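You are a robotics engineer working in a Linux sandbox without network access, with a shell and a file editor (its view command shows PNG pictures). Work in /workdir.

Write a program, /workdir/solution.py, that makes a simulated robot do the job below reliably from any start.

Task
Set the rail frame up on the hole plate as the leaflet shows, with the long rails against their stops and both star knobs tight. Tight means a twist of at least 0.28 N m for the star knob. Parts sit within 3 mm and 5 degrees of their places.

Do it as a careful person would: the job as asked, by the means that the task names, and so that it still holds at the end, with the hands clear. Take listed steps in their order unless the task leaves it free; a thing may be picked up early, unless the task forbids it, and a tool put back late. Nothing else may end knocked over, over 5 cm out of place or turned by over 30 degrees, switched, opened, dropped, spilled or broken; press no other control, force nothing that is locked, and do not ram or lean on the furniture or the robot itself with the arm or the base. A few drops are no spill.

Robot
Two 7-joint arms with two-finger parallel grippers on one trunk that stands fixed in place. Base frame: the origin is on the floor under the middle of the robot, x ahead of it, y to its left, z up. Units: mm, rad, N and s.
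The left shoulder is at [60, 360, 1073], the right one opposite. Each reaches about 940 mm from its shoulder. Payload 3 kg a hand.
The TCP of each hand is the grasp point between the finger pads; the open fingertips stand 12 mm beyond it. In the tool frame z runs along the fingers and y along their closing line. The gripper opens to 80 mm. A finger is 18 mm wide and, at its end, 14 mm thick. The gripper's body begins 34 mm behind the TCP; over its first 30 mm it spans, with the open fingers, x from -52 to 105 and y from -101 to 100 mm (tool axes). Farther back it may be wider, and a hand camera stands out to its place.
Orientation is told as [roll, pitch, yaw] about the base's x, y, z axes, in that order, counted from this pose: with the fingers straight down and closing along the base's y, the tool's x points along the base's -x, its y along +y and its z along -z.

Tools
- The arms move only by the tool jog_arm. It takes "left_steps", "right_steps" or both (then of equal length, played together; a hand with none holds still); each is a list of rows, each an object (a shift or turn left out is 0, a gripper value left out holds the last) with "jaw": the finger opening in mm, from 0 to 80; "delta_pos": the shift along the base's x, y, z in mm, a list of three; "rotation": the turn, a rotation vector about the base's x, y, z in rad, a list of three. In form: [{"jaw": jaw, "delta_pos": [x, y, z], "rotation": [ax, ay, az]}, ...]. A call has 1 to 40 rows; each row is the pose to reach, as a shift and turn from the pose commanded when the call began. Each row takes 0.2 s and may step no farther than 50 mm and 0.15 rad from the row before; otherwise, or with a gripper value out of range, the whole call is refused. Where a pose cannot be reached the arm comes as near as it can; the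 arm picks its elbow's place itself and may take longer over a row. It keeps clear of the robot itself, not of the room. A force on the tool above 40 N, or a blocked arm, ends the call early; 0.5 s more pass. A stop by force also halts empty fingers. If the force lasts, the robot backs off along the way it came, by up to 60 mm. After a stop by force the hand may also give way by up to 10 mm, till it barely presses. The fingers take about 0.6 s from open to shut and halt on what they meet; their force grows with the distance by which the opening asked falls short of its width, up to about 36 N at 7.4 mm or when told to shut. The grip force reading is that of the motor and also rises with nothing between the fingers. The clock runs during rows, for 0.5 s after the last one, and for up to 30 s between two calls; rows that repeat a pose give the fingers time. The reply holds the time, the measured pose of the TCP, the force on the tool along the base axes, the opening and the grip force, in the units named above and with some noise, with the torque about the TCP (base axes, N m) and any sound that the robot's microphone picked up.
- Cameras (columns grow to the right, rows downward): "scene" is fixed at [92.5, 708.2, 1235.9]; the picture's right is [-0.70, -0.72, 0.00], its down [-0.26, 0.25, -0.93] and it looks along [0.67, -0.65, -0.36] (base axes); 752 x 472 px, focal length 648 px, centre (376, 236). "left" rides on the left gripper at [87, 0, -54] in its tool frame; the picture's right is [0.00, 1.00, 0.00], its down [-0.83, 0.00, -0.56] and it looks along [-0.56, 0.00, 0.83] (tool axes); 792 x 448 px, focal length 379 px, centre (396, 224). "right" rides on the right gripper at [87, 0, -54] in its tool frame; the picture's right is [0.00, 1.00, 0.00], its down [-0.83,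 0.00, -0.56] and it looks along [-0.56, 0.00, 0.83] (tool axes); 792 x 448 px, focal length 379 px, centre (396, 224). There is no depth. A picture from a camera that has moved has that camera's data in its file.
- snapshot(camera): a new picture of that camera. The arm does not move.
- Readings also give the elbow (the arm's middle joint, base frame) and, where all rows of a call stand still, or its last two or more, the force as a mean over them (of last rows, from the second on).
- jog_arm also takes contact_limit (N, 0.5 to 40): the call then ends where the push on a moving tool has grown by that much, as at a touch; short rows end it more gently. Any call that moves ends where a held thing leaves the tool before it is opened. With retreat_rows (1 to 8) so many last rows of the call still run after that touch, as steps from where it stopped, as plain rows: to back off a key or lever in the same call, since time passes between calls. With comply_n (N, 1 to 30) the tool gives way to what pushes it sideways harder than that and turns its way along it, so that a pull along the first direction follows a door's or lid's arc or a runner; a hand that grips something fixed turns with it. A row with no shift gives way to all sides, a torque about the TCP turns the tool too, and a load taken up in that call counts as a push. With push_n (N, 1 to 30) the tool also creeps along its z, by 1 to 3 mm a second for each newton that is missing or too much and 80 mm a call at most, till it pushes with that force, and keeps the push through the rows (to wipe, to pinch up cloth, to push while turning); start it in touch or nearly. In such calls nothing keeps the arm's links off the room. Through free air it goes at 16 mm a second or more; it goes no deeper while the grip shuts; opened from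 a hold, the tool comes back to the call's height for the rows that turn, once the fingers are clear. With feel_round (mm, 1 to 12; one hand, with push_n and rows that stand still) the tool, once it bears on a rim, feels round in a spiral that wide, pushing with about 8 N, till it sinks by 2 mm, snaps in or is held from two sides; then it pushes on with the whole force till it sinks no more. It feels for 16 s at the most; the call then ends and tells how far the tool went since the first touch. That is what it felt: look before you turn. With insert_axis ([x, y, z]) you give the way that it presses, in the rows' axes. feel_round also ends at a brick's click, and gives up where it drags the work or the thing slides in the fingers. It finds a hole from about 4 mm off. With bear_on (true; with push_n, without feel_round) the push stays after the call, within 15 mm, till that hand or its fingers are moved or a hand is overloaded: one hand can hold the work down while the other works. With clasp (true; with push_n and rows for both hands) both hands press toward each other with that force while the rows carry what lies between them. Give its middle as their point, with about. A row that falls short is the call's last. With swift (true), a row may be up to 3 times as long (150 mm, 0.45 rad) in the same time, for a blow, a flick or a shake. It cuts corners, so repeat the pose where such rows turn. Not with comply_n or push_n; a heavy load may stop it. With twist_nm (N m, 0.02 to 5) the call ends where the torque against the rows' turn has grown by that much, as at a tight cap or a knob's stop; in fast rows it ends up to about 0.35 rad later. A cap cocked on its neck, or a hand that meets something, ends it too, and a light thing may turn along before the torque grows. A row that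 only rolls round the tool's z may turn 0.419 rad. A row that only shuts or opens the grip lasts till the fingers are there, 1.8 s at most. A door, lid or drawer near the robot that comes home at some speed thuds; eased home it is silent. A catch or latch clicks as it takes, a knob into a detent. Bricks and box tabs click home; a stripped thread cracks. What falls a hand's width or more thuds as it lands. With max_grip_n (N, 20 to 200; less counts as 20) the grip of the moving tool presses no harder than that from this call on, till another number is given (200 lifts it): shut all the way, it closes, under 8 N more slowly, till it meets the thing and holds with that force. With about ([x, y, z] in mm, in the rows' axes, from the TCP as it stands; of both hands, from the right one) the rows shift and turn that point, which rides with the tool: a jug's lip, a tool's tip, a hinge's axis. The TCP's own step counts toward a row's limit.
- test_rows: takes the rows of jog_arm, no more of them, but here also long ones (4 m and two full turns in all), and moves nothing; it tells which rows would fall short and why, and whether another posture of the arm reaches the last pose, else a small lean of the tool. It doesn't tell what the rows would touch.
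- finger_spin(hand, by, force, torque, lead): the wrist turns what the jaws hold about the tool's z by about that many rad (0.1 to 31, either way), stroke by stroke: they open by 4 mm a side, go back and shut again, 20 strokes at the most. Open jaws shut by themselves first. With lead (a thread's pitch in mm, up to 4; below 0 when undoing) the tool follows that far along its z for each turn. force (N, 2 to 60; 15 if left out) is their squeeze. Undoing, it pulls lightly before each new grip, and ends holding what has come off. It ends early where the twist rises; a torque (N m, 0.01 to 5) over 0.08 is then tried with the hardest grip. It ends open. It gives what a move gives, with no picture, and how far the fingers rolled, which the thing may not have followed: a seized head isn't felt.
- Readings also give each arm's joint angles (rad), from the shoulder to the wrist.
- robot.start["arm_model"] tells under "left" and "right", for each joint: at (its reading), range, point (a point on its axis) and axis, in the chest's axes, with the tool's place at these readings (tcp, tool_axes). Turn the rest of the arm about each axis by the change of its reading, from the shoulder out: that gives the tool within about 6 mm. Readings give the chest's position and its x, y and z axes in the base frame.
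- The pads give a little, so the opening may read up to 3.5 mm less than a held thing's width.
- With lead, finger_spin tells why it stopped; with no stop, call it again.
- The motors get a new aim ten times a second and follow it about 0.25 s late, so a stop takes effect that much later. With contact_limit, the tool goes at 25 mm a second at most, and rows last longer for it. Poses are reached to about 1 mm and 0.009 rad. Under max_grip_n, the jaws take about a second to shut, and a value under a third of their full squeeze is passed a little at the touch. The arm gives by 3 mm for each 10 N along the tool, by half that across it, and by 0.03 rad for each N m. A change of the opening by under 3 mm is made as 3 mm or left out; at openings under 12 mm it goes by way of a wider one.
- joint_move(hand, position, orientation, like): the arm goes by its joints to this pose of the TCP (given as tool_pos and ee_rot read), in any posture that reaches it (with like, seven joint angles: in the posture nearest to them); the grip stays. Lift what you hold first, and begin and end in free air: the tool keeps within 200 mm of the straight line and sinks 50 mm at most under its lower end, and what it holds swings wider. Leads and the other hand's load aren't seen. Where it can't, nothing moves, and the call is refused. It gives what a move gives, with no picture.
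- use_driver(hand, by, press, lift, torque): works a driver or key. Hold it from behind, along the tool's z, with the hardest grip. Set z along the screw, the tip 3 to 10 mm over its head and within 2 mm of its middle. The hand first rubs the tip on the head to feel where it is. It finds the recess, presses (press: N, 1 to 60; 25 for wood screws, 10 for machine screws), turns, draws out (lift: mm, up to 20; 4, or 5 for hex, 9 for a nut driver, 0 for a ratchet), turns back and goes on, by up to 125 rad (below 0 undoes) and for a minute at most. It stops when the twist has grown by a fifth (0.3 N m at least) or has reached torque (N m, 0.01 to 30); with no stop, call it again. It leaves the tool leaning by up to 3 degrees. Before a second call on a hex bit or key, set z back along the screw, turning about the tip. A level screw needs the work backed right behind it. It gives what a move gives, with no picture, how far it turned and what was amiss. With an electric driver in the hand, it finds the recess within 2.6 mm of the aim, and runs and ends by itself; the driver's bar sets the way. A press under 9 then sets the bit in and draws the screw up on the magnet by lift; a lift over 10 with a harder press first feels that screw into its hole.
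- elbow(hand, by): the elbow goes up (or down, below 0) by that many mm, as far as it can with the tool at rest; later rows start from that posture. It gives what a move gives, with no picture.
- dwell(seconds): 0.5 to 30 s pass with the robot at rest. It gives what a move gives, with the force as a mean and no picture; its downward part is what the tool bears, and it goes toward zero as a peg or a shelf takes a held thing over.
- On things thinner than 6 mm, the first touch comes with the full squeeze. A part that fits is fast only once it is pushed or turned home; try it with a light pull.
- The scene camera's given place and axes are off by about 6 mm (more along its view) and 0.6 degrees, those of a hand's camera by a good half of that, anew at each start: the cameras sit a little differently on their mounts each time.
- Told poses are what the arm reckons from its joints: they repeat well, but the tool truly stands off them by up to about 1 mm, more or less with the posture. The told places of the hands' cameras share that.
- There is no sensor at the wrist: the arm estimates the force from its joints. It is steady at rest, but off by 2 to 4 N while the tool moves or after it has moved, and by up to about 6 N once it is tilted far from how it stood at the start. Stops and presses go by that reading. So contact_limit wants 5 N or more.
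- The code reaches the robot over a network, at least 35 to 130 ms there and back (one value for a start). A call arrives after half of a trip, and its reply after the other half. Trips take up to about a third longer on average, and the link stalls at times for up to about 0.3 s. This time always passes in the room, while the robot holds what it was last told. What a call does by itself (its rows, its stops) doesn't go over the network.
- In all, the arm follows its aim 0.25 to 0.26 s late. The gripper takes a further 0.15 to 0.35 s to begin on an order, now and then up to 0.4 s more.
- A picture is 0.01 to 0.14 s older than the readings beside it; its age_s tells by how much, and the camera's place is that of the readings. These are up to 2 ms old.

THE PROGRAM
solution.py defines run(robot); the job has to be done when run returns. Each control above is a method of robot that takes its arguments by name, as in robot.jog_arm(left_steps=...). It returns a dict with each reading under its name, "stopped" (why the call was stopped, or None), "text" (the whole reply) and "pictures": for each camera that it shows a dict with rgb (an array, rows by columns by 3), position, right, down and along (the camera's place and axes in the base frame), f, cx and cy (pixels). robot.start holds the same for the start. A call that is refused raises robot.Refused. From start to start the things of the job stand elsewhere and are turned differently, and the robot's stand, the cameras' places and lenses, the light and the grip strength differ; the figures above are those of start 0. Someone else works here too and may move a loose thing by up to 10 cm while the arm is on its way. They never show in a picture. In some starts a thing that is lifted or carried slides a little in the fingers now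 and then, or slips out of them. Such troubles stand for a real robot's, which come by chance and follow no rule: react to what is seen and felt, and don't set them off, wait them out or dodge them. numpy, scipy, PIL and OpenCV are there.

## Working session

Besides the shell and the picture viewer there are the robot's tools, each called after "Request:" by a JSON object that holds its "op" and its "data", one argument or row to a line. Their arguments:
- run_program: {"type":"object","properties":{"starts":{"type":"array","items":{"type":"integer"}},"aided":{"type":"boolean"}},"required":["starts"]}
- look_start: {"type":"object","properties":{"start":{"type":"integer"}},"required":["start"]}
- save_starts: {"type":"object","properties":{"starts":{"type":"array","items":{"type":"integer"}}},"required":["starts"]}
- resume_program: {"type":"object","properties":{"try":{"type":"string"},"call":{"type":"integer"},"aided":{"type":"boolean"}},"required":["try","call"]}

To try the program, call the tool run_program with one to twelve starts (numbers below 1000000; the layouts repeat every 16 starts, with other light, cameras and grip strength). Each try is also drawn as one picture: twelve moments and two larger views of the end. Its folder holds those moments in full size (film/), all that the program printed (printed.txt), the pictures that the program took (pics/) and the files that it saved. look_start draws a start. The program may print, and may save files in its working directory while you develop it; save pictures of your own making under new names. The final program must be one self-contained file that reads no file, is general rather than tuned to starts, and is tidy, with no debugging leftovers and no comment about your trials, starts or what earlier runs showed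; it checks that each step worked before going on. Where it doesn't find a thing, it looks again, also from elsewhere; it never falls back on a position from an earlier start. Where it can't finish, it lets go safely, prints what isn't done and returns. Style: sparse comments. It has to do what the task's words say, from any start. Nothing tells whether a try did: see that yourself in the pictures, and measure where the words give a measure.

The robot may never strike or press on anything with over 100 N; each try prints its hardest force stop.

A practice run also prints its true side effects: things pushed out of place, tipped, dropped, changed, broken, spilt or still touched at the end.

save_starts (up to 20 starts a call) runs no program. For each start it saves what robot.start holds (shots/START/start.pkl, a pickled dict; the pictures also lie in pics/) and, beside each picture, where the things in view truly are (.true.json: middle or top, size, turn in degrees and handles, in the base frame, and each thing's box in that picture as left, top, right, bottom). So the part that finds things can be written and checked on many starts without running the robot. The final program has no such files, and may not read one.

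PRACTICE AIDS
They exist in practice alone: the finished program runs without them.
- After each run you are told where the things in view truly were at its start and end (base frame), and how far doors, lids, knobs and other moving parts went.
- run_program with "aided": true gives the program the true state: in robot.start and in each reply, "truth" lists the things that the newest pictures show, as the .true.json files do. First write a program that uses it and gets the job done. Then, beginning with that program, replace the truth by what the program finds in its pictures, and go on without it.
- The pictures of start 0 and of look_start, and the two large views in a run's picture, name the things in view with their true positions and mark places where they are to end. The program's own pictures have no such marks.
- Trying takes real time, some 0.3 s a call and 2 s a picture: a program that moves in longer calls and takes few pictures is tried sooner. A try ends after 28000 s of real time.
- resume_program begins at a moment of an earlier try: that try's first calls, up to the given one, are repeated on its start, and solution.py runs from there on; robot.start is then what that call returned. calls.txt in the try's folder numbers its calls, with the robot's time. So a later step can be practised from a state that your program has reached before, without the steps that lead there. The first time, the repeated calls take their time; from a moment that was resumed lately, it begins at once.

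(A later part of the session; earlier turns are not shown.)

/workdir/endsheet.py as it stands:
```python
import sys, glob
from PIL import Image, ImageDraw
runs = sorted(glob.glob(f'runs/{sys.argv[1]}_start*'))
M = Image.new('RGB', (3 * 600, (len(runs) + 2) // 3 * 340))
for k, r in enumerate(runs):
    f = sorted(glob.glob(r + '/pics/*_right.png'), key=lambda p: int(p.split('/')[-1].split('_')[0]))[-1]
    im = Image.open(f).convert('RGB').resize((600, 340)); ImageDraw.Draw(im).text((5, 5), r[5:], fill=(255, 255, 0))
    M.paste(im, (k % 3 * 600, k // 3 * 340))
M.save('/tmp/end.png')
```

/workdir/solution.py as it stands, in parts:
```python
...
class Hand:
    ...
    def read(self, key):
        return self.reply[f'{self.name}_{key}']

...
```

Request:
{"op": "run_program", "data": {
  "starts": [380,381,382,383,384,387,388,390,392,393,394,395]
}}

```text
start 380: the program ran to its end; ended at 1258 s after 470 calls; force stops 0; side effects: none; picture: runs/048_start380/film.png
truly, at the start (base frame, mm): stop pin middle [694.0, 285.0, 775.0], turned -77.0 degrees; stop pin middle [705.0, 236.0, 775.0], turned -77.0 degrees; stop pin middle [742.0, 296.0, 775.0], turned -77.0 degrees; stop pin middle [754.0, 247.0, 775.0], turned -77.0 degrees; stop pin middle [791.0, 307.0, 775.0], turned -77.0 degrees; stop pin middle [802.0, 259.0, 775.0], turned -77.0 degrees; earth post middle [851.0, 270.0, 778.0], turned -77.0 degrees; long frame rail middle [627.0, 182.0, 755.0], turned -88.0 degrees; short frame rail middle [675.0, -283.0, 755.0], turned -5.0 degrees; clamp bar middle [812.0, -392.0, 756.0], turned 1.0 degrees; thrust washer middle [677.0, -393.0, 754.0], turned -89.0 degrees; long frame rail middle [577.0, -198.0, 755.0], turned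 -91.0 degrees; short frame rail middle [792.0, -275.0, 755.0], turned 16.0 degrees; clamp bar middle [813.0, -447.0, 756.0], turned 1.0 degrees; thrust washer middle [678.0, -448.0, 754.0], turned -89.0 degrees; star knob middle [687.0, 394.0, 757.0], turned -76.0 degrees
truly, at the end (base frame, mm): stop pin middle [880.0, 105.0, 777.0], turned -89.0 degrees; stop pin middle [680.0, -145.0, 777.0], turned -101.0 degrees; stop pin middle [680.0, 104.0, 777.0], turned -145.0 degrees; stop pin middle [830.0, 155.0, 777.0], turned -85.0 degrees; stop pin middle [730.0, 155.0, 777.0], turned -135.0 degrees; stop pin middle [880.0, -145.0, 777.0], turned -123.0 degrees; earth post middle [780.0, -196.0, 780.0], turned -118.0 degrees; long frame rail middle [712.0, -20.0, 783.0], turned -90.0 degrees; short frame rail middle [780.0, 55.0, 783.0], turned 0.0 degrees; clamp bar middle [779.0, 55.0, 804.0], turned 0.0 degrees; thrust washer middle [780.0, 55.0, 814.0], turned -78.0 degrees; long frame rail middle [848.0, -19.0, 783.0], turned 90.0 degrees; short frame rail middle [780.0, -95.0, 783.0], turned 0.0 degrees; clamp bar middle [780.0, -96.0, 804.0], turned 0.0 degrees; thrust washer middle [780.0, -96.0, 814.0], turned -73.0 degrees; star knob middle [780.0, 55.0, 835.0], turned -154.0 degrees
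The rail frame is set up, and both star knobs are tight.

start 381: the program ran to its end; ended at 1409 s after 556 calls; force stops 0; side effects: none; picture: runs/048_start381/film.png
truly, at the start (base frame, mm): stop pin middle [687.0, 294.0, 775.0], turned -89.0 degrees; stop pin middle [688.0, 244.0, 775.0], turned -89.0 degrees; stop pin middle [737.0, 295.0, 775.0], turned -89.0 degrees; stop pin middle [738.0, 245.0, 775.0], turned -89.0 degrees; stop pin middle [787.0, 297.0, 775.0], turned -89.0 degrees; stop pin middle [788.0, 247.0, 775.0], turned -89.0 degrees; earth post middle [838.0, 248.0, 778.0], turned -89.0 degrees; long frame rail middle [595.0, 167.0, 755.0], turned -85.0 degrees; short frame rail middle [701.0, -263.0, 755.0], turned -3.0 degrees; clamp bar middle [836.0, -425.0, 756.0], turned -26.0 degrees; thrust washer middle [714.0, -366.0, 754.0], turned -116.0 degrees; long frame rail middle [599.0, -202.0, 755.0], turned -91.0 degrees; short frame rail middle [850.0, -282.0, 755.0], turned 15.0 degrees; clamp bar middle [812.0, -475.0, 756.0], turned -26.0 degrees; thrust washer middle [690.0, -416.0, 754.0], turned -116.0 degrees; star knob middle [647.0, 423.0, 757.0], turned -72.0 degrees
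truly, at the end (base frame, mm): stop pin middle [880.0, 105.0, 777.0], turned -88.0 degrees; stop pin middle [680.0, -145.0, 777.0], turned -106.0 degrees; stop pin middle [680.0, 105.0, 777.0], turned -86.0 degrees; stop pin middle [830.0, 155.0, 777.0], turned -99.0 degrees; stop pin middle [730.0, 155.0, 777.0], turned -136.0 degrees; stop pin middle [880.0, -145.0, 777.0], turned -124.0 degrees; earth post middle [780.0, -195.0, 780.0], turned -137.0 degrees; long frame rail middle [712.0, -20.0, 783.0], turned -90.0 degrees; short frame rail middle [780.0, 55.0, 783.0], turned 0.0 degrees; clamp bar middle [780.0, -95.0, 804.0], turned 0.0 degrees; thrust washer middle [780.0, -95.0, 814.0], turned -106.0 degrees; long frame rail middle [848.0, -19.0, 783.0], turned 90.0 degrees; short frame rail middle [780.0, -95.0, 783.0], turned 0.0 degrees; clamp bar middle [781.0, 55.0, 804.0], turned 0.0 degrees; thrust washer middle [780.0, 54.0, 814.0], turned -84.0 degrees; star knob middle [780.0, 55.0, 835.0], turned -153.0 degrees
Setback: the stop pin slipped out of the fingers.
Setback: the short rail slipped out of the fingers.
Setback: the washer slipped out of the fingers.
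Setback: the star knob has slid in the fingers.
The rail frame is set up, and both star knobs are tight.

start 382: the program ran to its end; ended at 1293 s after 490 calls; force stops 0; side effects: none; picture: runs/048_start382/film.png
truly, at the start (base frame, mm): stop pin middle [688.0, 309.0, 775.0], turned -85.0 degrees; stop pin middle [693.0, 259.0, 775.0], turned -85.0 degrees; stop pin middle [738.0, 314.0, 775.0], turned -85.0 degrees; stop pin middle [743.0, 264.0, 775.0], turned -85.0 degrees; stop pin middle [788.0, 319.0, 775.0], turned -85.0 degrees; stop pin middle [793.0, 269.0, 775.0], turned -85.0 degrees; earth post middle [842.0, 274.0, 778.0], turned -85.0 degrees; long frame rail middle [582.0, 190.0, 755.0], turned -86.0 degrees; short frame rail middle [696.0, -296.0, 755.0], turned 1.0 degrees; clamp bar middle [843.0, -404.0, 756.0], turned -19.0 degrees; thrust washer middle [715.0, -361.0, 754.0], turned -109.0 degrees; long frame rail middle [591.0, -242.0, 755.0], turned -97.0 degrees; short frame rail middle [860.0, -262.0, 755.0], turned -26.0 degrees; clamp bar middle [826.0, -457.0, 756.0], turned -19.0 degrees; thrust washer middle [698.0, -413.0, 754.0], turned -109.0 degrees; star knob middle [707.0, 430.0, 757.0], turned -97.0 degrees
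truly, at the end (base frame, mm): stop pin middle [880.0, 105.0, 777.0], turned -142.0 degrees; stop pin middle [680.0, -145.0, 777.0], turned -115.0 degrees; stop pin middle [680.0, 104.0, 777.0], turned -144.0 degrees; stop pin middle [830.0, 155.0, 777.0], turned -94.0 degrees; stop pin middle [730.0, 155.0, 777.0], turned -132.0 degrees; stop pin middle [880.0, -145.0, 777.0], turned -123.0 degrees; long frame rail middle [712.0, -20.0, 783.0], turned -90.0 degrees; short frame rail middle [780.0, 55.0, 783.0], turned 0.0 degrees; clamp bar middle [780.0, -95.0, 804.0], turned 0.0 degrees; thrust washer middle [779.0, -95.0, 814.0], turned -87.0 degrees; long frame rail middle [848.0, -19.0, 783.0], turned 90.0 degrees; short frame rail middle [780.0, -95.0, 783.0], turned 0.0 degrees; clamp bar middle [780.0, 55.0, 804.0], turned 0.0 degrees; star knob middle [780.0, 55.0, 835.0], turned 151.0 degrees; star knob middle [780.0, -95.0, 835.0], turned 173.0 degrees; pin block middle [765.0, 291.0, 753.0], turned -85.0 degrees
The rail frame is set up, and both star knobs are tight.

start 383: the program ran to its end; ended at 1286 s after 481 calls; force stops 0; side effects: none; picture: runs/048_start383/film.png
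truly, at the start (base frame, mm): stop pin middle [746.0, 322.0, 775.0], turned -104.0 degrees; stop pin middle [734.0, 274.0, 775.0], turned -104.0 degrees; stop pin middle [795.0, 310.0, 775.0], turned -104.0 degrees; stop pin middle [782.0, 261.0, 775.0], turned -104.0 degrees; stop pin middle [843.0, 297.0, 775.0], turned -104.0 degrees; stop pin middle [831.0, 249.0, 775.0], turned -104.0 degrees; earth post middle [879.0, 236.0, 778.0], turned -104.0 degrees; long frame rail middle [571.0, 136.0, 755.0], turned -91.0 degrees; short frame rail middle [707.0, -288.0, 755.0], turned 6.0 degrees; clamp bar middle [834.0, -393.0, 756.0], turned 20.0 degrees; thrust washer middle [707.0, -439.0, 754.0], turned -70.0 degrees; long frame rail middle [596.0, -217.0, 755.0], turned -83.0 degrees; short frame rail middle [828.0, -285.0, 755.0], turned 20.0 degrees; clamp bar middle [853.0, -445.0, 756.0], turned 20.0 degrees; thrust washer middle [726.0, -491.0, 754.0], turned -70.0 degrees; star knob middle [744.0, 421.0, 757.0], turned -102.0 degrees
truly, at the end (base frame, mm): stop pin middle [680.0, -145.0, 777.0], turned -135.0 degrees; stop pin middle [880.0, 105.0, 777.0], turned -144.0 degrees; stop pin middle [830.0, 155.0, 777.0], turned -113.0 degrees; stop pin middle [680.0, 105.0, 777.0], turned -145.0 degrees; stop pin middle [880.0, -145.0, 777.0], turned -146.0 degrees; stop pin middle [730.0, 155.0, 777.0], turned -134.0 degrees; earth post middle [780.0, -195.0, 780.0], turned -144.0 degrees; long frame rail middle [712.0, -20.0, 783.0], turned 90.0 degrees; short frame rail middle [780.0, 55.0, 783.0], turned 0.0 degrees; clamp bar middle [780.0, 55.0, 804.0], turned 0.0 degrees; thrust washer middle [780.0, 55.0, 814.0], turned -34.0 degrees; long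 frame rail middle [848.0, -20.0, 783.0], turned 90.0 degrees; short frame rail middle [780.0, -96.0, 783.0], turned 0.0 degrees; clamp bar middle [780.0, -95.0, 804.0], turned 0.0 degrees; thrust washer middle [780.0, -95.0, 814.0], turned -43.0 degrees; star knob middle [780.0, 55.0, 835.0], turned 168.0 degrees
The rail frame is set up, and both star knobs are tight.

start 384: the program ran to its end; ended at 1208 s after 454 calls; force stops 0; side effects: none; picture: runs/048_start384/film.png
truly, at the start (base frame, mm): stop pin middle [709.0, 314.0, 775.0], turned -92.0 degrees; stop pin middle [708.0, 264.0, 775.0], turned -92.0 degrees; stop pin middle [759.0, 312.0, 775.0], turned -92.0 degrees; stop pin middle [758.0, 262.0, 775.0], turned -92.0 degrees; stop pin middle [809.0, 310.0, 775.0], turned -92.0 degrees; stop pin middle [808.0, 260.0, 775.0], turned -92.0 degrees; earth post middle [858.0, 259.0, 778.0], turned -92.0 degrees; long frame rail middle [575.0, 163.0, 755.0], turned -91.0 degrees; short frame rail middle [697.0, -326.0, 755.0], turned 2.0 degrees; clamp bar middle [806.0, -411.0, 756.0], turned -7.0 degrees; thrust washer middle [672.0, -394.0, 754.0], turned -97.0 degrees; long frame rail middle [594.0, -245.0, 755.0], turned -86.0 degrees; short frame rail middle [830.0, -296.0, 755.0], turned 20.0 degrees; clamp bar middle [799.0, -466.0, 756.0], turned -7.0 degrees; thrust washer middle [665.0, -449.0, 754.0], turned -97.0 degrees; star knob middle [743.0, 386.0, 757.0], turned -96.0 degrees
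truly, at the end (base frame, mm): stop pin middle [679.0, -145.0, 777.0], turned -124.0 degrees; stop pin middle [880.0, 105.0, 777.0], turned -113.0 degrees; stop pin middle [830.0, 155.0, 777.0], turned -101.0 degrees; stop pin middle [680.0, 105.0, 777.0], turned -112.0 degrees; stop pin middle [880.0, -145.0, 777.0], turned -124.0 degrees; stop pin middle [730.0, 155.0, 777.0], turned -103.0 degrees; earth post middle [780.0, -196.0, 780.0], turned -141.0 degrees; long frame rail middle [712.0, -20.0, 783.0], turned -90.0 degrees; short frame rail middle [780.0, 55.0, 783.0], turned 0.0 degrees; clamp bar middle [780.0, -95.0, 804.0], turned 0.0 degrees; thrust washer middle [780.0, -96.0, 814.0], turned -78.0 degrees; long frame rail middle [848.0, -19.0, 783.0], turned 90.0 degrees; short frame rail middle [780.0, -95.0, 783.0], turned 0.0 degrees; clamp bar middle [780.0, 55.0, 804.0], turned 0.0 degrees; star knob middle [780.0, 55.0, 835.0], turned -175.0 degrees; star knob middle [780.0, -95.0, 835.0], turned -150.0 degrees
The rail frame is set up, and both star knobs are tight.

start 387: the program ran to its end; ended at 1229 s after 473 calls; force stops 0; side effects: none; picture: runs/048_start387/film.png
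truly, at the start (base frame, mm): stop pin middle [717.0, 270.0, 775.0], turned -74.0 degrees; stop pin middle [731.0, 222.0, 775.0], turned -74.0 degrees; stop pin middle [765.0, 284.0, 775.0], turned -74.0 degrees; stop pin middle [779.0, 236.0, 775.0], turned -74.0 degrees; stop pin middle [813.0, 298.0, 775.0], turned -74.0 degrees; stop pin middle [827.0, 249.0, 775.0], turned -74.0 degrees; earth post middle [875.0, 263.0, 778.0], turned -74.0 degrees; long frame rail middle [586.0, 196.0, 755.0], turned -93.0 degrees; short frame rail middle [687.0, -298.0, 755.0], turned -19.0 degrees; clamp bar middle [846.0, -401.0, 756.0], turned 4.0 degrees; thrust washer middle [712.0, -411.0, 754.0], turned -86.0 degrees; long frame rail middle [592.0, -220.0, 755.0], turned -91.0 degrees; short frame rail middle [827.0, -315.0, 755.0], turned -9.0 degrees; clamp bar middle [850.0, -456.0, 756.0], turned 4.0 degrees; thrust washer middle [715.0, -465.0, 754.0], turned -86.0 degrees; star knob middle [705.0, 394.0, 757.0], turned -100.0 degrees
truly, at the end (base frame, mm): stop pin middle [880.0, 105.0, 777.0], turned -87.0 degrees; stop pin middle [680.0, -145.0, 777.0], turned -95.0 degrees; stop pin middle [680.0, 105.0, 777.0], turned -62.0 degrees; stop pin middle [830.0, 155.0, 777.0], turned -82.0 degrees; stop pin middle [730.0, 155.0, 777.0], turned -131.0 degrees; stop pin middle [880.0, -145.0, 777.0], turned -105.0 degrees; earth post middle [780.0, -195.0, 780.0], turned -121.0 degrees; long frame rail middle [712.0, -19.0, 783.0], turned -90.0 degrees; short frame rail middle [780.0, 56.0, 783.0], turned -1.0 degrees; clamp bar middle [781.0, 55.0, 804.0], turned -1.0 degrees; long frame rail middle [848.0, -19.0, 783.0], turned 90.0 degrees; short frame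 rail middle [781.0, -95.0, 783.0], turned 0.0 degrees; clamp bar middle [781.0, -95.0, 804.0], turned 0.0 degrees; thrust washer middle [780.0, -95.0, 814.0], turned -66.0 degrees; star knob middle [780.0, 55.0, 835.0], turned -175.0 degrees; star knob middle [780.0, -95.0, 835.0], turned -98.0 degrees
The rail frame is set up, and both star knobs are tight.

start 388: the program ran to its end; ended at 1278 s after 489 calls; force stops 0; side effects: none; picture: runs/048_start388/film.png
truly, at the start (base frame, mm): stop pin middle [780.0, 313.0, 775.0], turned -112.0 degrees; stop pin middle [761.0, 267.0, 775.0], turned -112.0 degrees; stop pin middle [826.0, 294.0, 775.0], turned -112.0 degrees; stop pin middle [808.0, 248.0, 775.0], turned -112.0 degrees; stop pin middle [873.0, 275.0, 775.0], turned -112.0 degrees; stop pin middle [854.0, 229.0, 775.0], turned -112.0 degrees; earth post middle [900.0, 210.0, 778.0], turned -112.0 degrees; long frame rail middle [591.0, 196.0, 755.0], turned -83.0 degrees; short frame rail middle [700.0, -248.0, 755.0], turned 0.0 degrees; clamp bar middle [834.0, -421.0, 756.0], turned -26.0 degrees; thrust washer middle [713.0, -361.0, 754.0], turned -116.0 degrees; long frame rail middle [611.0, -183.0, 755.0], turned -90.0 degrees; short frame rail middle [843.0, -259.0, 755.0], turned 23.0 degrees; clamp bar middle [810.0, -470.0, 756.0], turned -26.0 degrees; thrust washer middle [689.0, -410.0, 754.0], turned -116.0 degrees; star knob middle [681.0, 343.0, 757.0], turned -112.0 degrees
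truly, at the end (base frame, mm): stop pin middle [680.0, -146.0, 777.0], turned -144.0 degrees; stop pin middle [880.0, 104.0, 777.0], turned -143.0 degrees; stop pin middle [830.0, 155.0, 777.0], turned -123.0 degrees; stop pin middle [680.0, 105.0, 777.0], turned -142.0 degrees; stop pin middle [880.0, -146.0, 777.0], turned -149.0 degrees; stop pin middle [730.0, 155.0, 777.0], turned -133.0 degrees; earth post middle [780.0, -196.0, 780.0], turned -141.0 degrees; long frame rail middle [712.0, -20.0, 783.0], turned -90.0 degrees; short frame rail middle [780.0, 54.0, 783.0], turned 0.0 degrees; clamp bar middle [781.0, -95.0, 804.0], turned 0.0 degrees; thrust washer middle [780.0, -96.0, 814.0], turned -105.0 degrees; long frame rail middle [848.0, -19.0, 783.0], turned -90.0 degrees; short frame rail middle [780.0, -95.0, 783.0], turned 0.0 degrees; clamp bar middle [780.0, 55.0, 804.0], turned 0.0 degrees; thrust washer middle [781.0, 55.0, 814.0], turned -87.0 degrees; star knob middle [780.0, 55.0, 835.0], turned 166.0 degrees
The rail frame is set up, and both star knobs are tight.

start 390: the program ran to its end; ended at 1214 s after 457 calls; force stops 0; side effects: none; picture: runs/048_start390/film.png
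truly, at the start (base frame, mm): stop pin middle [735.0, 298.0, 775.0], turned -106.0 degrees; stop pin middle [722.0, 250.0, 775.0], turned -106.0 degrees; stop pin middle [783.0, 285.0, 775.0], turned -106.0 degrees; stop pin middle [770.0, 236.0, 775.0], turned -106.0 degrees; stop pin middle [831.0, 271.0, 775.0], turned -106.0 degrees; stop pin middle [818.0, 223.0, 775.0], turned -106.0 degrees; earth post middle [866.0, 210.0, 778.0], turned -106.0 degrees; long frame rail middle [604.0, 155.0, 755.0], turned -88.0 degrees; short frame rail middle [681.0, -282.0, 755.0], turned 23.0 degrees; clamp bar middle [832.0, -427.0, 756.0], turned -23.0 degrees; thrust washer middle [708.0, -373.0, 754.0], turned -113.0 degrees; long frame rail middle [577.0, -215.0, 755.0], turned -92.0 degrees; short frame rail middle [843.0, -297.0, 755.0], turned 3.0 degrees; clamp bar middle [811.0, -477.0, 756.0], turned -23.0 degrees; thrust washer middle [686.0, -424.0, 754.0], turned -113.0 degrees; star knob middle [611.0, 375.0, 757.0], turned -110.0 degrees
truly, at the end (base frame, mm): stop pin middle [680.0, -145.0, 777.0], turned -133.0 degrees; stop pin middle [880.0, 105.0, 777.0], turned -145.0 degrees; stop pin middle [830.0, 155.0, 777.0], turned -115.0 degrees; stop pin middle [680.0, 105.0, 777.0], turned -145.0 degrees; stop pin middle [880.0, -145.0, 777.0], turned -146.0 degrees; stop pin middle [730.0, 155.0, 777.0], turned -135.0 degrees; earth post middle [780.0, -195.0, 780.0], turned -154.0 degrees; long frame rail middle [712.0, -20.0, 783.0], turned -90.0 degrees; short frame rail middle [780.0, 55.0, 783.0], turned 0.0 degrees; clamp bar middle [780.0, -95.0, 804.0], turned 0.0 degrees; thrust washer middle [780.0, -95.0, 814.0], turned -92.0 degrees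; long frame rail middle [848.0, -20.0, 783.0], turned 90.0 degrees; short frame rail middle [781.0, -96.0, 783.0], turned 0.0 degrees; clamp bar middle [780.0, 55.0, 804.0], turned 0.0 degrees; star knob middle [780.0, 55.0, 835.0], turned 180.0 degrees; star knob middle [780.0, -95.0, 835.0], turned -153.0 degrees
The rail frame is set up, and both star knobs are tight.

start 392: the program ran to its end; ended at 1224 s after 459 calls; force stops 0; side effects: none; picture: runs/048_start392/film.png
truly, at the start (base frame, mm): stop pin middle [659.0, 309.0, 775.0], turned -90.0 degrees; stop pin middle [659.0, 259.0, 775.0], turned -90.0 degrees; stop pin middle [709.0, 309.0, 775.0], turned -90.0 degrees; stop pin middle [709.0, 259.0, 775.0], turned -90.0 degrees; stop pin middle [759.0, 308.0, 775.0], turned -90.0 degrees; stop pin middle [759.0, 258.0, 775.0], turned -90.0 degrees; earth post middle [809.0, 258.0, 778.0], turned -90.0 degrees; long frame rail middle [583.0, 199.0, 755.0], turned -93.0 degrees; short frame rail middle [698.0, -275.0, 755.0], turned 3.0 degrees; clamp bar middle [878.0, -385.0, 756.0], turned 24.0 degrees; thrust washer middle [755.0, -440.0, 754.0], turned -66.0 degrees; long frame rail middle [583.0, -200.0, 755.0], turned -92.0 degrees; short frame rail middle [839.0, -292.0, 755.0], turned -11.0 degrees; clamp bar middle [901.0, -435.0, 756.0], turned 24.0 degrees; thrust washer middle [777.0, -490.0, 754.0], turned -66.0 degrees; star knob middle [706.0, 395.0, 757.0], turned -115.0 degrees
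truly, at the end (base frame, mm): stop pin middle [680.0, -145.0, 777.0], turned -121.0 degrees; stop pin middle [880.0, 105.0, 777.0], turned -111.0 degrees; stop pin middle [680.0, 105.0, 777.0], turned -88.0 degrees; stop pin middle [830.0, 155.0, 777.0], turned -100.0 degrees; stop pin middle [730.0, 155.0, 777.0], turned -81.0 degrees; stop pin middle [880.0, -145.0, 777.0], turned -124.0 degrees; earth post middle [780.0, -195.0, 780.0], turned -139.0 degrees; long frame rail middle [712.0, -19.0, 783.0], turned -90.0 degrees; short frame rail middle [780.0, 56.0, 783.0], turned 0.0 degrees; clamp bar middle [780.0, 55.0, 804.0], turned 0.0 degrees; long frame rail middle [848.0, -19.0, 783.0], turned 90.0 degrees; short frame rail middle [780.0, -94.0, 783.0], turned 0.0 degrees; clamp bar middle [781.0, -95.0, 804.0], turned 0.0 degrees; thrust washer middle [780.0, -95.0, 814.0], turned -36.0 degrees; star knob middle [780.0, 55.0, 835.0], turned 177.0 degrees; star knob middle [780.0, -95.0, 835.0], turned 177.0 degrees
The rail frame is set up, and both star knobs are tight.

start 393: the program ran to its end; ended at 1239 s after 460 calls; force stops 0; side effects: none; picture: runs/048_start393/film.png
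truly, at the start (base frame, mm): stop pin middle [658.0, 269.0, 775.0], turned -86.0 degrees; stop pin middle [661.0, 219.0, 775.0], turned -86.0 degrees; stop pin middle [708.0, 272.0, 775.0], turned -86.0 degrees; stop pin middle [711.0, 222.0, 775.0], turned -86.0 degrees; stop pin middle [758.0, 275.0, 775.0], turned -86.0 degrees; stop pin middle [761.0, 225.0, 775.0], turned -86.0 degrees; earth post middle [811.0, 228.0, 778.0], turned -86.0 degrees; long frame rail middle [580.0, 167.0, 755.0], turned -95.0 degrees; short frame rail middle [722.0, -289.0, 755.0], turned 0.0 degrees; clamp bar middle [846.0, -400.0, 756.0], turned 4.0 degrees; thrust washer middle [712.0, -411.0, 754.0], turned -86.0 degrees; long frame rail middle [594.0, -186.0, 755.0], turned -83.0 degrees; short frame rail middle [855.0, -276.0, 755.0], turned -20.0 degrees; clamp bar middle [851.0, -455.0, 756.0], turned 4.0 degrees; thrust washer middle [716.0, -465.0, 754.0], turned -86.0 degrees; star knob middle [708.0, 406.0, 757.0], turned -114.0 degrees
truly, at the end (base frame, mm): stop pin middle [880.0, 105.0, 777.0], turned -144.0 degrees; stop pin middle [679.0, -145.0, 777.0], turned -101.0 degrees; stop pin middle [680.0, 105.0, 777.0], turned -146.0 degrees; stop pin middle [830.0, 155.0, 777.0], turned -85.0 degrees; stop pin middle [730.0, 155.0, 777.0], turned -134.0 degrees; stop pin middle [880.0, -145.0, 777.0], turned -124.0 degrees; earth post middle [780.0, -195.0, 780.0], turned -135.0 degrees; long frame rail middle [712.0, -20.0, 783.0], turned -90.0 degrees; short frame rail middle [779.0, 54.0, 783.0], turned 0.0 degrees; clamp bar middle [780.0, 55.0, 804.0], turned 0.0 degrees; thrust washer middle [780.0, 54.0, 814.0], turned -57.0 degrees; long frame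 rail middle [848.0, -19.0, 783.0], turned -90.0 degrees; short frame rail middle [780.0, -96.0, 783.0], turned 0.0 degrees; clamp bar middle [781.0, -96.0, 804.0], turned 0.0 degrees; thrust washer middle [780.0, -95.0, 814.0], turned -55.0 degrees; star knob middle [780.0, 55.0, 835.0], turned 172.0 degrees
The rail frame is set up, and both star knobs are tight.

start 394: the program ran to its end; ended at 1268 s after 474 calls; force stops 0; side effects: none; picture: runs/048_start394/film.png
truly, at the start (base frame, mm): stop pin middle [738.0, 317.0, 775.0], turned -109.0 degrees; stop pin middle [721.0, 269.0, 775.0], turned -109.0 degrees; stop pin middle [785.0, 300.0, 775.0], turned -109.0 degrees; stop pin middle [768.0, 253.0, 775.0], turned -109.0 degrees; stop pin middle [832.0, 284.0, 775.0], turned -109.0 degrees; stop pin middle [816.0, 237.0, 775.0], turned -109.0 degrees; earth post middle [863.0, 220.0, 778.0], turned -109.0 degrees; long frame rail middle [577.0, 203.0, 755.0], turned -89.0 degrees; short frame rail middle [700.0, -276.0, 755.0], turned -6.0 degrees; clamp bar middle [822.0, -394.0, 756.0], turned -11.0 degrees; thrust washer middle [689.0, -368.0, 754.0], turned -101.0 degrees; long frame rail middle [594.0, -209.0, 755.0], turned -96.0 degrees; short frame rail middle [821.0, -278.0, 755.0], turned 5.0 degrees; clamp bar middle [811.0, -448.0, 756.0], turned -11.0 degrees; thrust washer middle [679.0, -422.0, 754.0], turned -101.0 degrees; star knob middle [729.0, 436.0, 757.0], turned -60.0 degrees
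truly, at the end (base frame, mm): stop pin middle [680.0, -146.0, 777.0], turned -141.0 degrees; stop pin middle [880.0, 105.0, 777.0], turned -140.0 degrees; stop pin middle [830.0, 155.0, 777.0], turned -119.0 degrees; stop pin middle [680.0, 105.0, 777.0], turned -136.0 degrees; stop pin middle [880.0, -145.0, 777.0], turned -156.0 degrees; stop pin middle [730.0, 155.0, 777.0], turned -128.0 degrees; earth post middle [780.0, -196.0, 780.0], turned -157.0 degrees; long frame rail middle [712.0, -20.0, 783.0], turned -90.0 degrees; short frame rail middle [780.0, 54.0, 783.0], turned 0.0 degrees; clamp bar middle [780.0, -95.0, 804.0], turned 0.0 degrees; thrust washer middle [780.0, -95.0, 814.0], turned -79.0 degrees; long frame rail middle [848.0, -19.0, 783.0], turned 90.0 degrees; short frame rail middle [780.0, -96.0, 783.0], turned 0.0 degrees; clamp bar middle [781.0, 55.0, 804.0], turned 0.0 degrees; thrust washer middle [780.0, 54.0, 814.0], turned -71.0 degrees; star knob middle [780.0, 55.0, 835.0], turned -131.0 degrees
The rail frame is set up, and both star knobs are tight.

start 395: the program ran to its end; ended at 1454 s after 542 calls; force stops 0; side effects: none; picture: runs/048_start395/film.png
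truly, at the start (base frame, mm): stop pin middle [702.0, 307.0, 775.0], turned -97.0 degrees; stop pin middle [695.0, 258.0, 775.0], turned -97.0 degrees; stop pin middle [751.0, 301.0, 775.0], turned -97.0 degrees; stop pin middle [745.0, 252.0, 775.0], turned -97.0 degrees; stop pin middle [801.0, 295.0, 775.0], turned -97.0 degrees; stop pin middle [795.0, 245.0, 775.0], turned -97.0 degrees; earth post middle [844.0, 239.0, 778.0], turned -97.0 degrees; long frame rail middle [604.0, 229.0, 755.0], turned -86.0 degrees; short frame rail middle [706.0, -289.0, 755.0], turned 3.0 degrees; clamp bar middle [847.0, -412.0, 756.0], turned -10.0 degrees; thrust washer middle [714.0, -388.0, 754.0], turned -100.0 degrees; long frame rail middle [592.0, -192.0, 755.0], turned -82.0 degrees; short frame rail middle [906.0, -267.0, 755.0], turned 4.0 degrees; clamp bar middle [837.0, -466.0, 756.0], turned -10.0 degrees; thrust washer middle [704.0, -442.0, 754.0], turned -100.0 degrees; star knob middle [702.0, 424.0, 757.0], turned -80.0 degrees
truly, at the end (base frame, mm): stop pin middle [679.0, -145.0, 777.0], turned -124.0 degrees; stop pin middle [880.0, 105.0, 777.0], turned -138.0 degrees; stop pin middle [830.0, 155.0, 777.0], turned -105.0 degrees; stop pin middle [680.0, 105.0, 777.0], turned -111.0 degrees; stop pin middle [880.0, -145.0, 777.0], turned -146.0 degrees; stop pin middle [730.0, 155.0, 777.0], turned -126.0 degrees; earth post middle [780.0, -195.0, 780.0], turned -146.0 degrees; long frame rail middle [712.0, -20.0, 783.0], turned -90.0 degrees; short frame rail middle [779.0, 55.0, 783.0], turned 3.0 degrees; clamp bar middle [779.0, -96.0, 804.0], turned 0.0 degrees; thrust washer middle [780.0, -96.0, 814.0], turned -78.0 degrees; long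 frame rail middle [848.0, -19.0, 783.0], turned 90.0 degrees; short frame rail middle [779.0, -95.0, 783.0], turned -1.0 degrees; clamp bar middle [779.0, 55.0, 804.0], turned 0.0 degrees; thrust washer middle [780.0, 55.0, 814.0], turned -67.0 degrees; star knob middle [780.0, 55.0, 835.0], turned -152.0 degrees
Setback: the stop pin slipped out of the fingers.
Setback: the long rail slipped out of the fingers.
Setback: the long rail could not be gripped at its end.
Setback: the long rail stuck on its way.
The rail frame is set up, and both star knobs are tight.
```

```bash
cd /workdir && cmp solution.py final_v10.py && echo same; python endsheet.py 048; ls -la /tmp/end.png; python -c "import ast;ast.parse(open('solution.py').read());print('ok')"; wc -l solution.py; grep -n "open(\|pickle\|imwrite\|\.save(\|truth" solution.py
```

```text
same
-rw-r--r-- 1 agent agent 3060057 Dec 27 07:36 /tmp/end.png
ok
1857 solution.py
1842:    def lower_and_open(self, hand):
```

View /tmp/end.png

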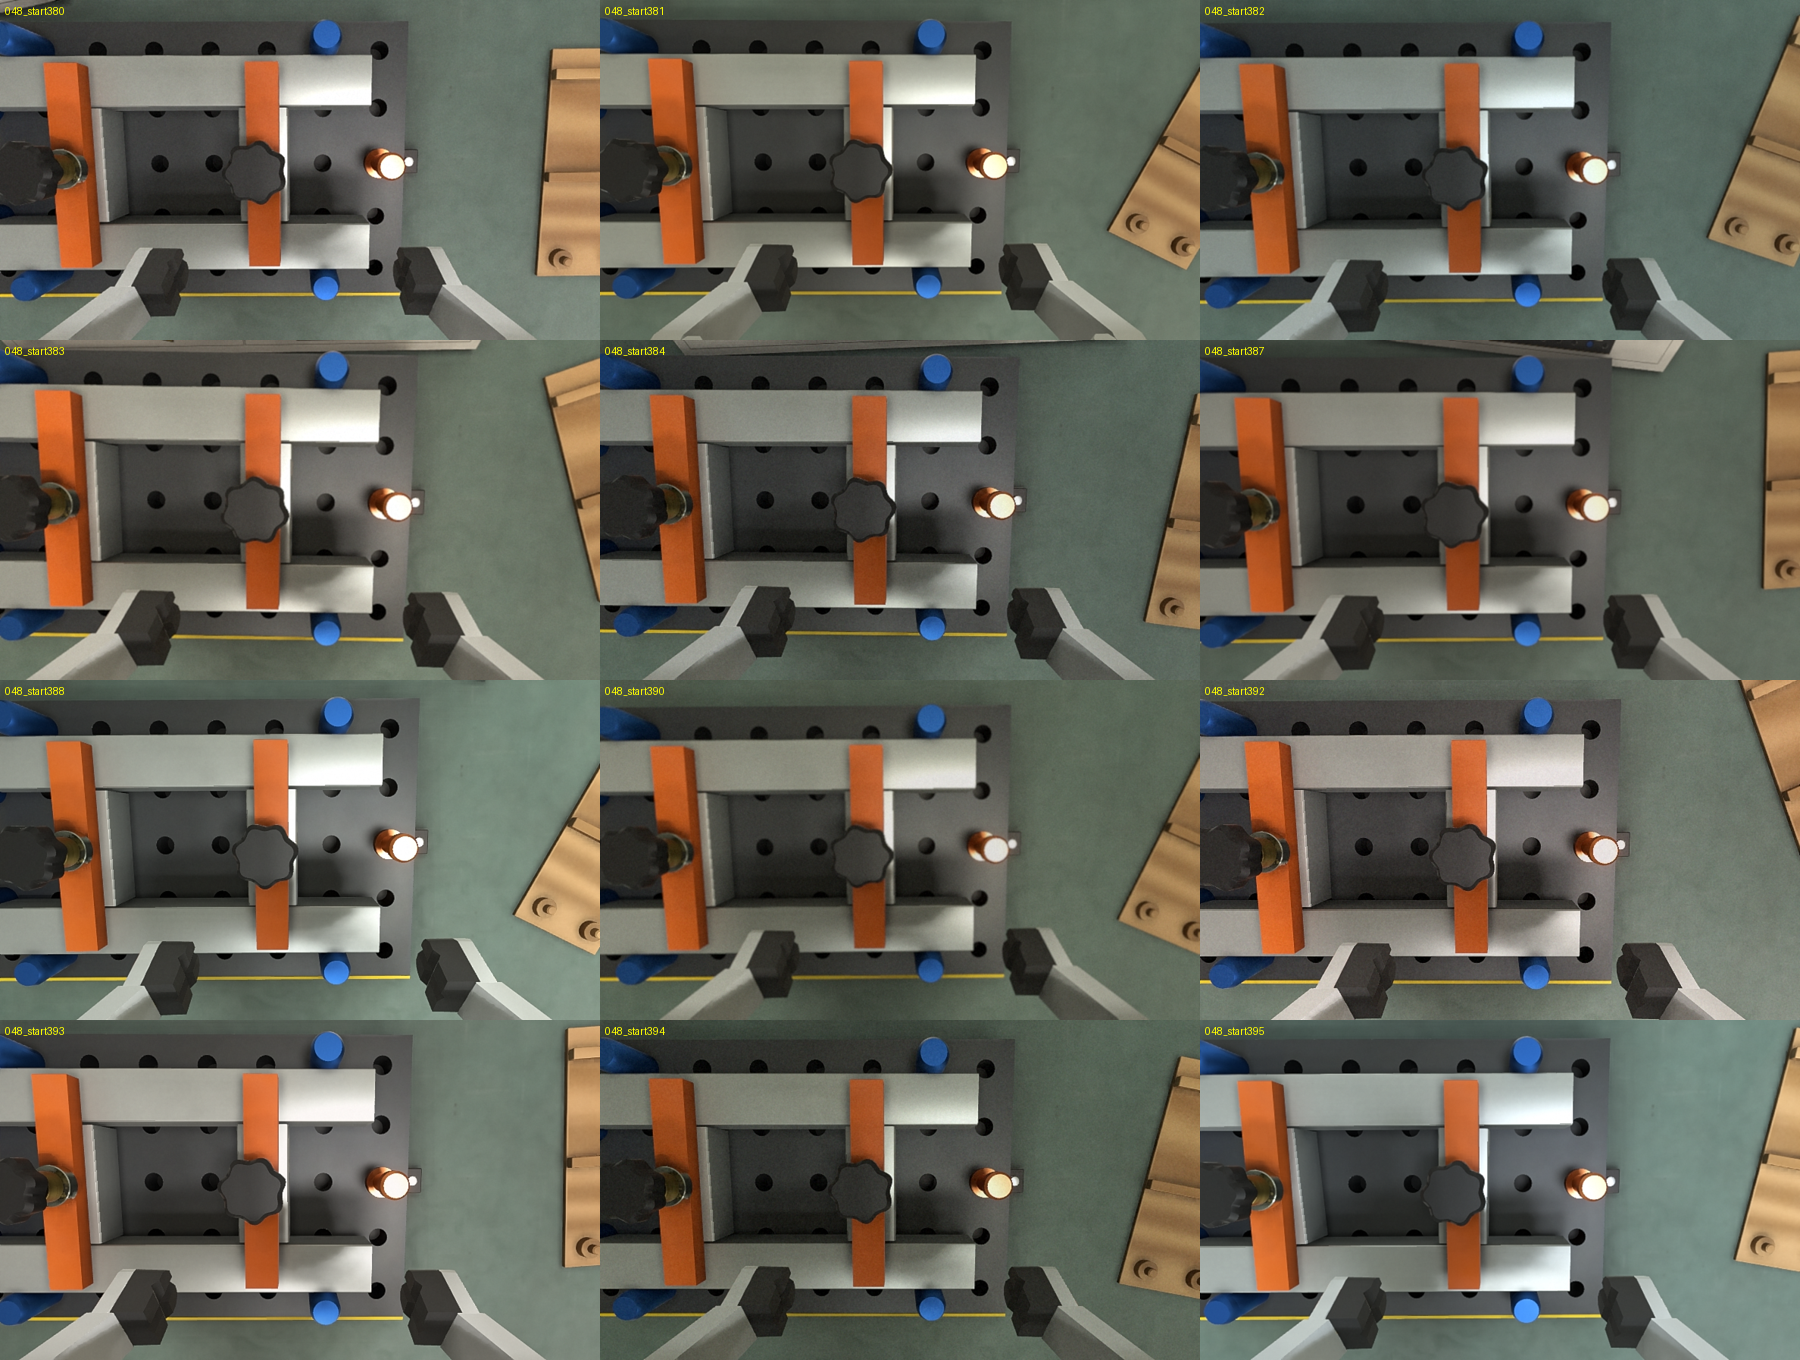

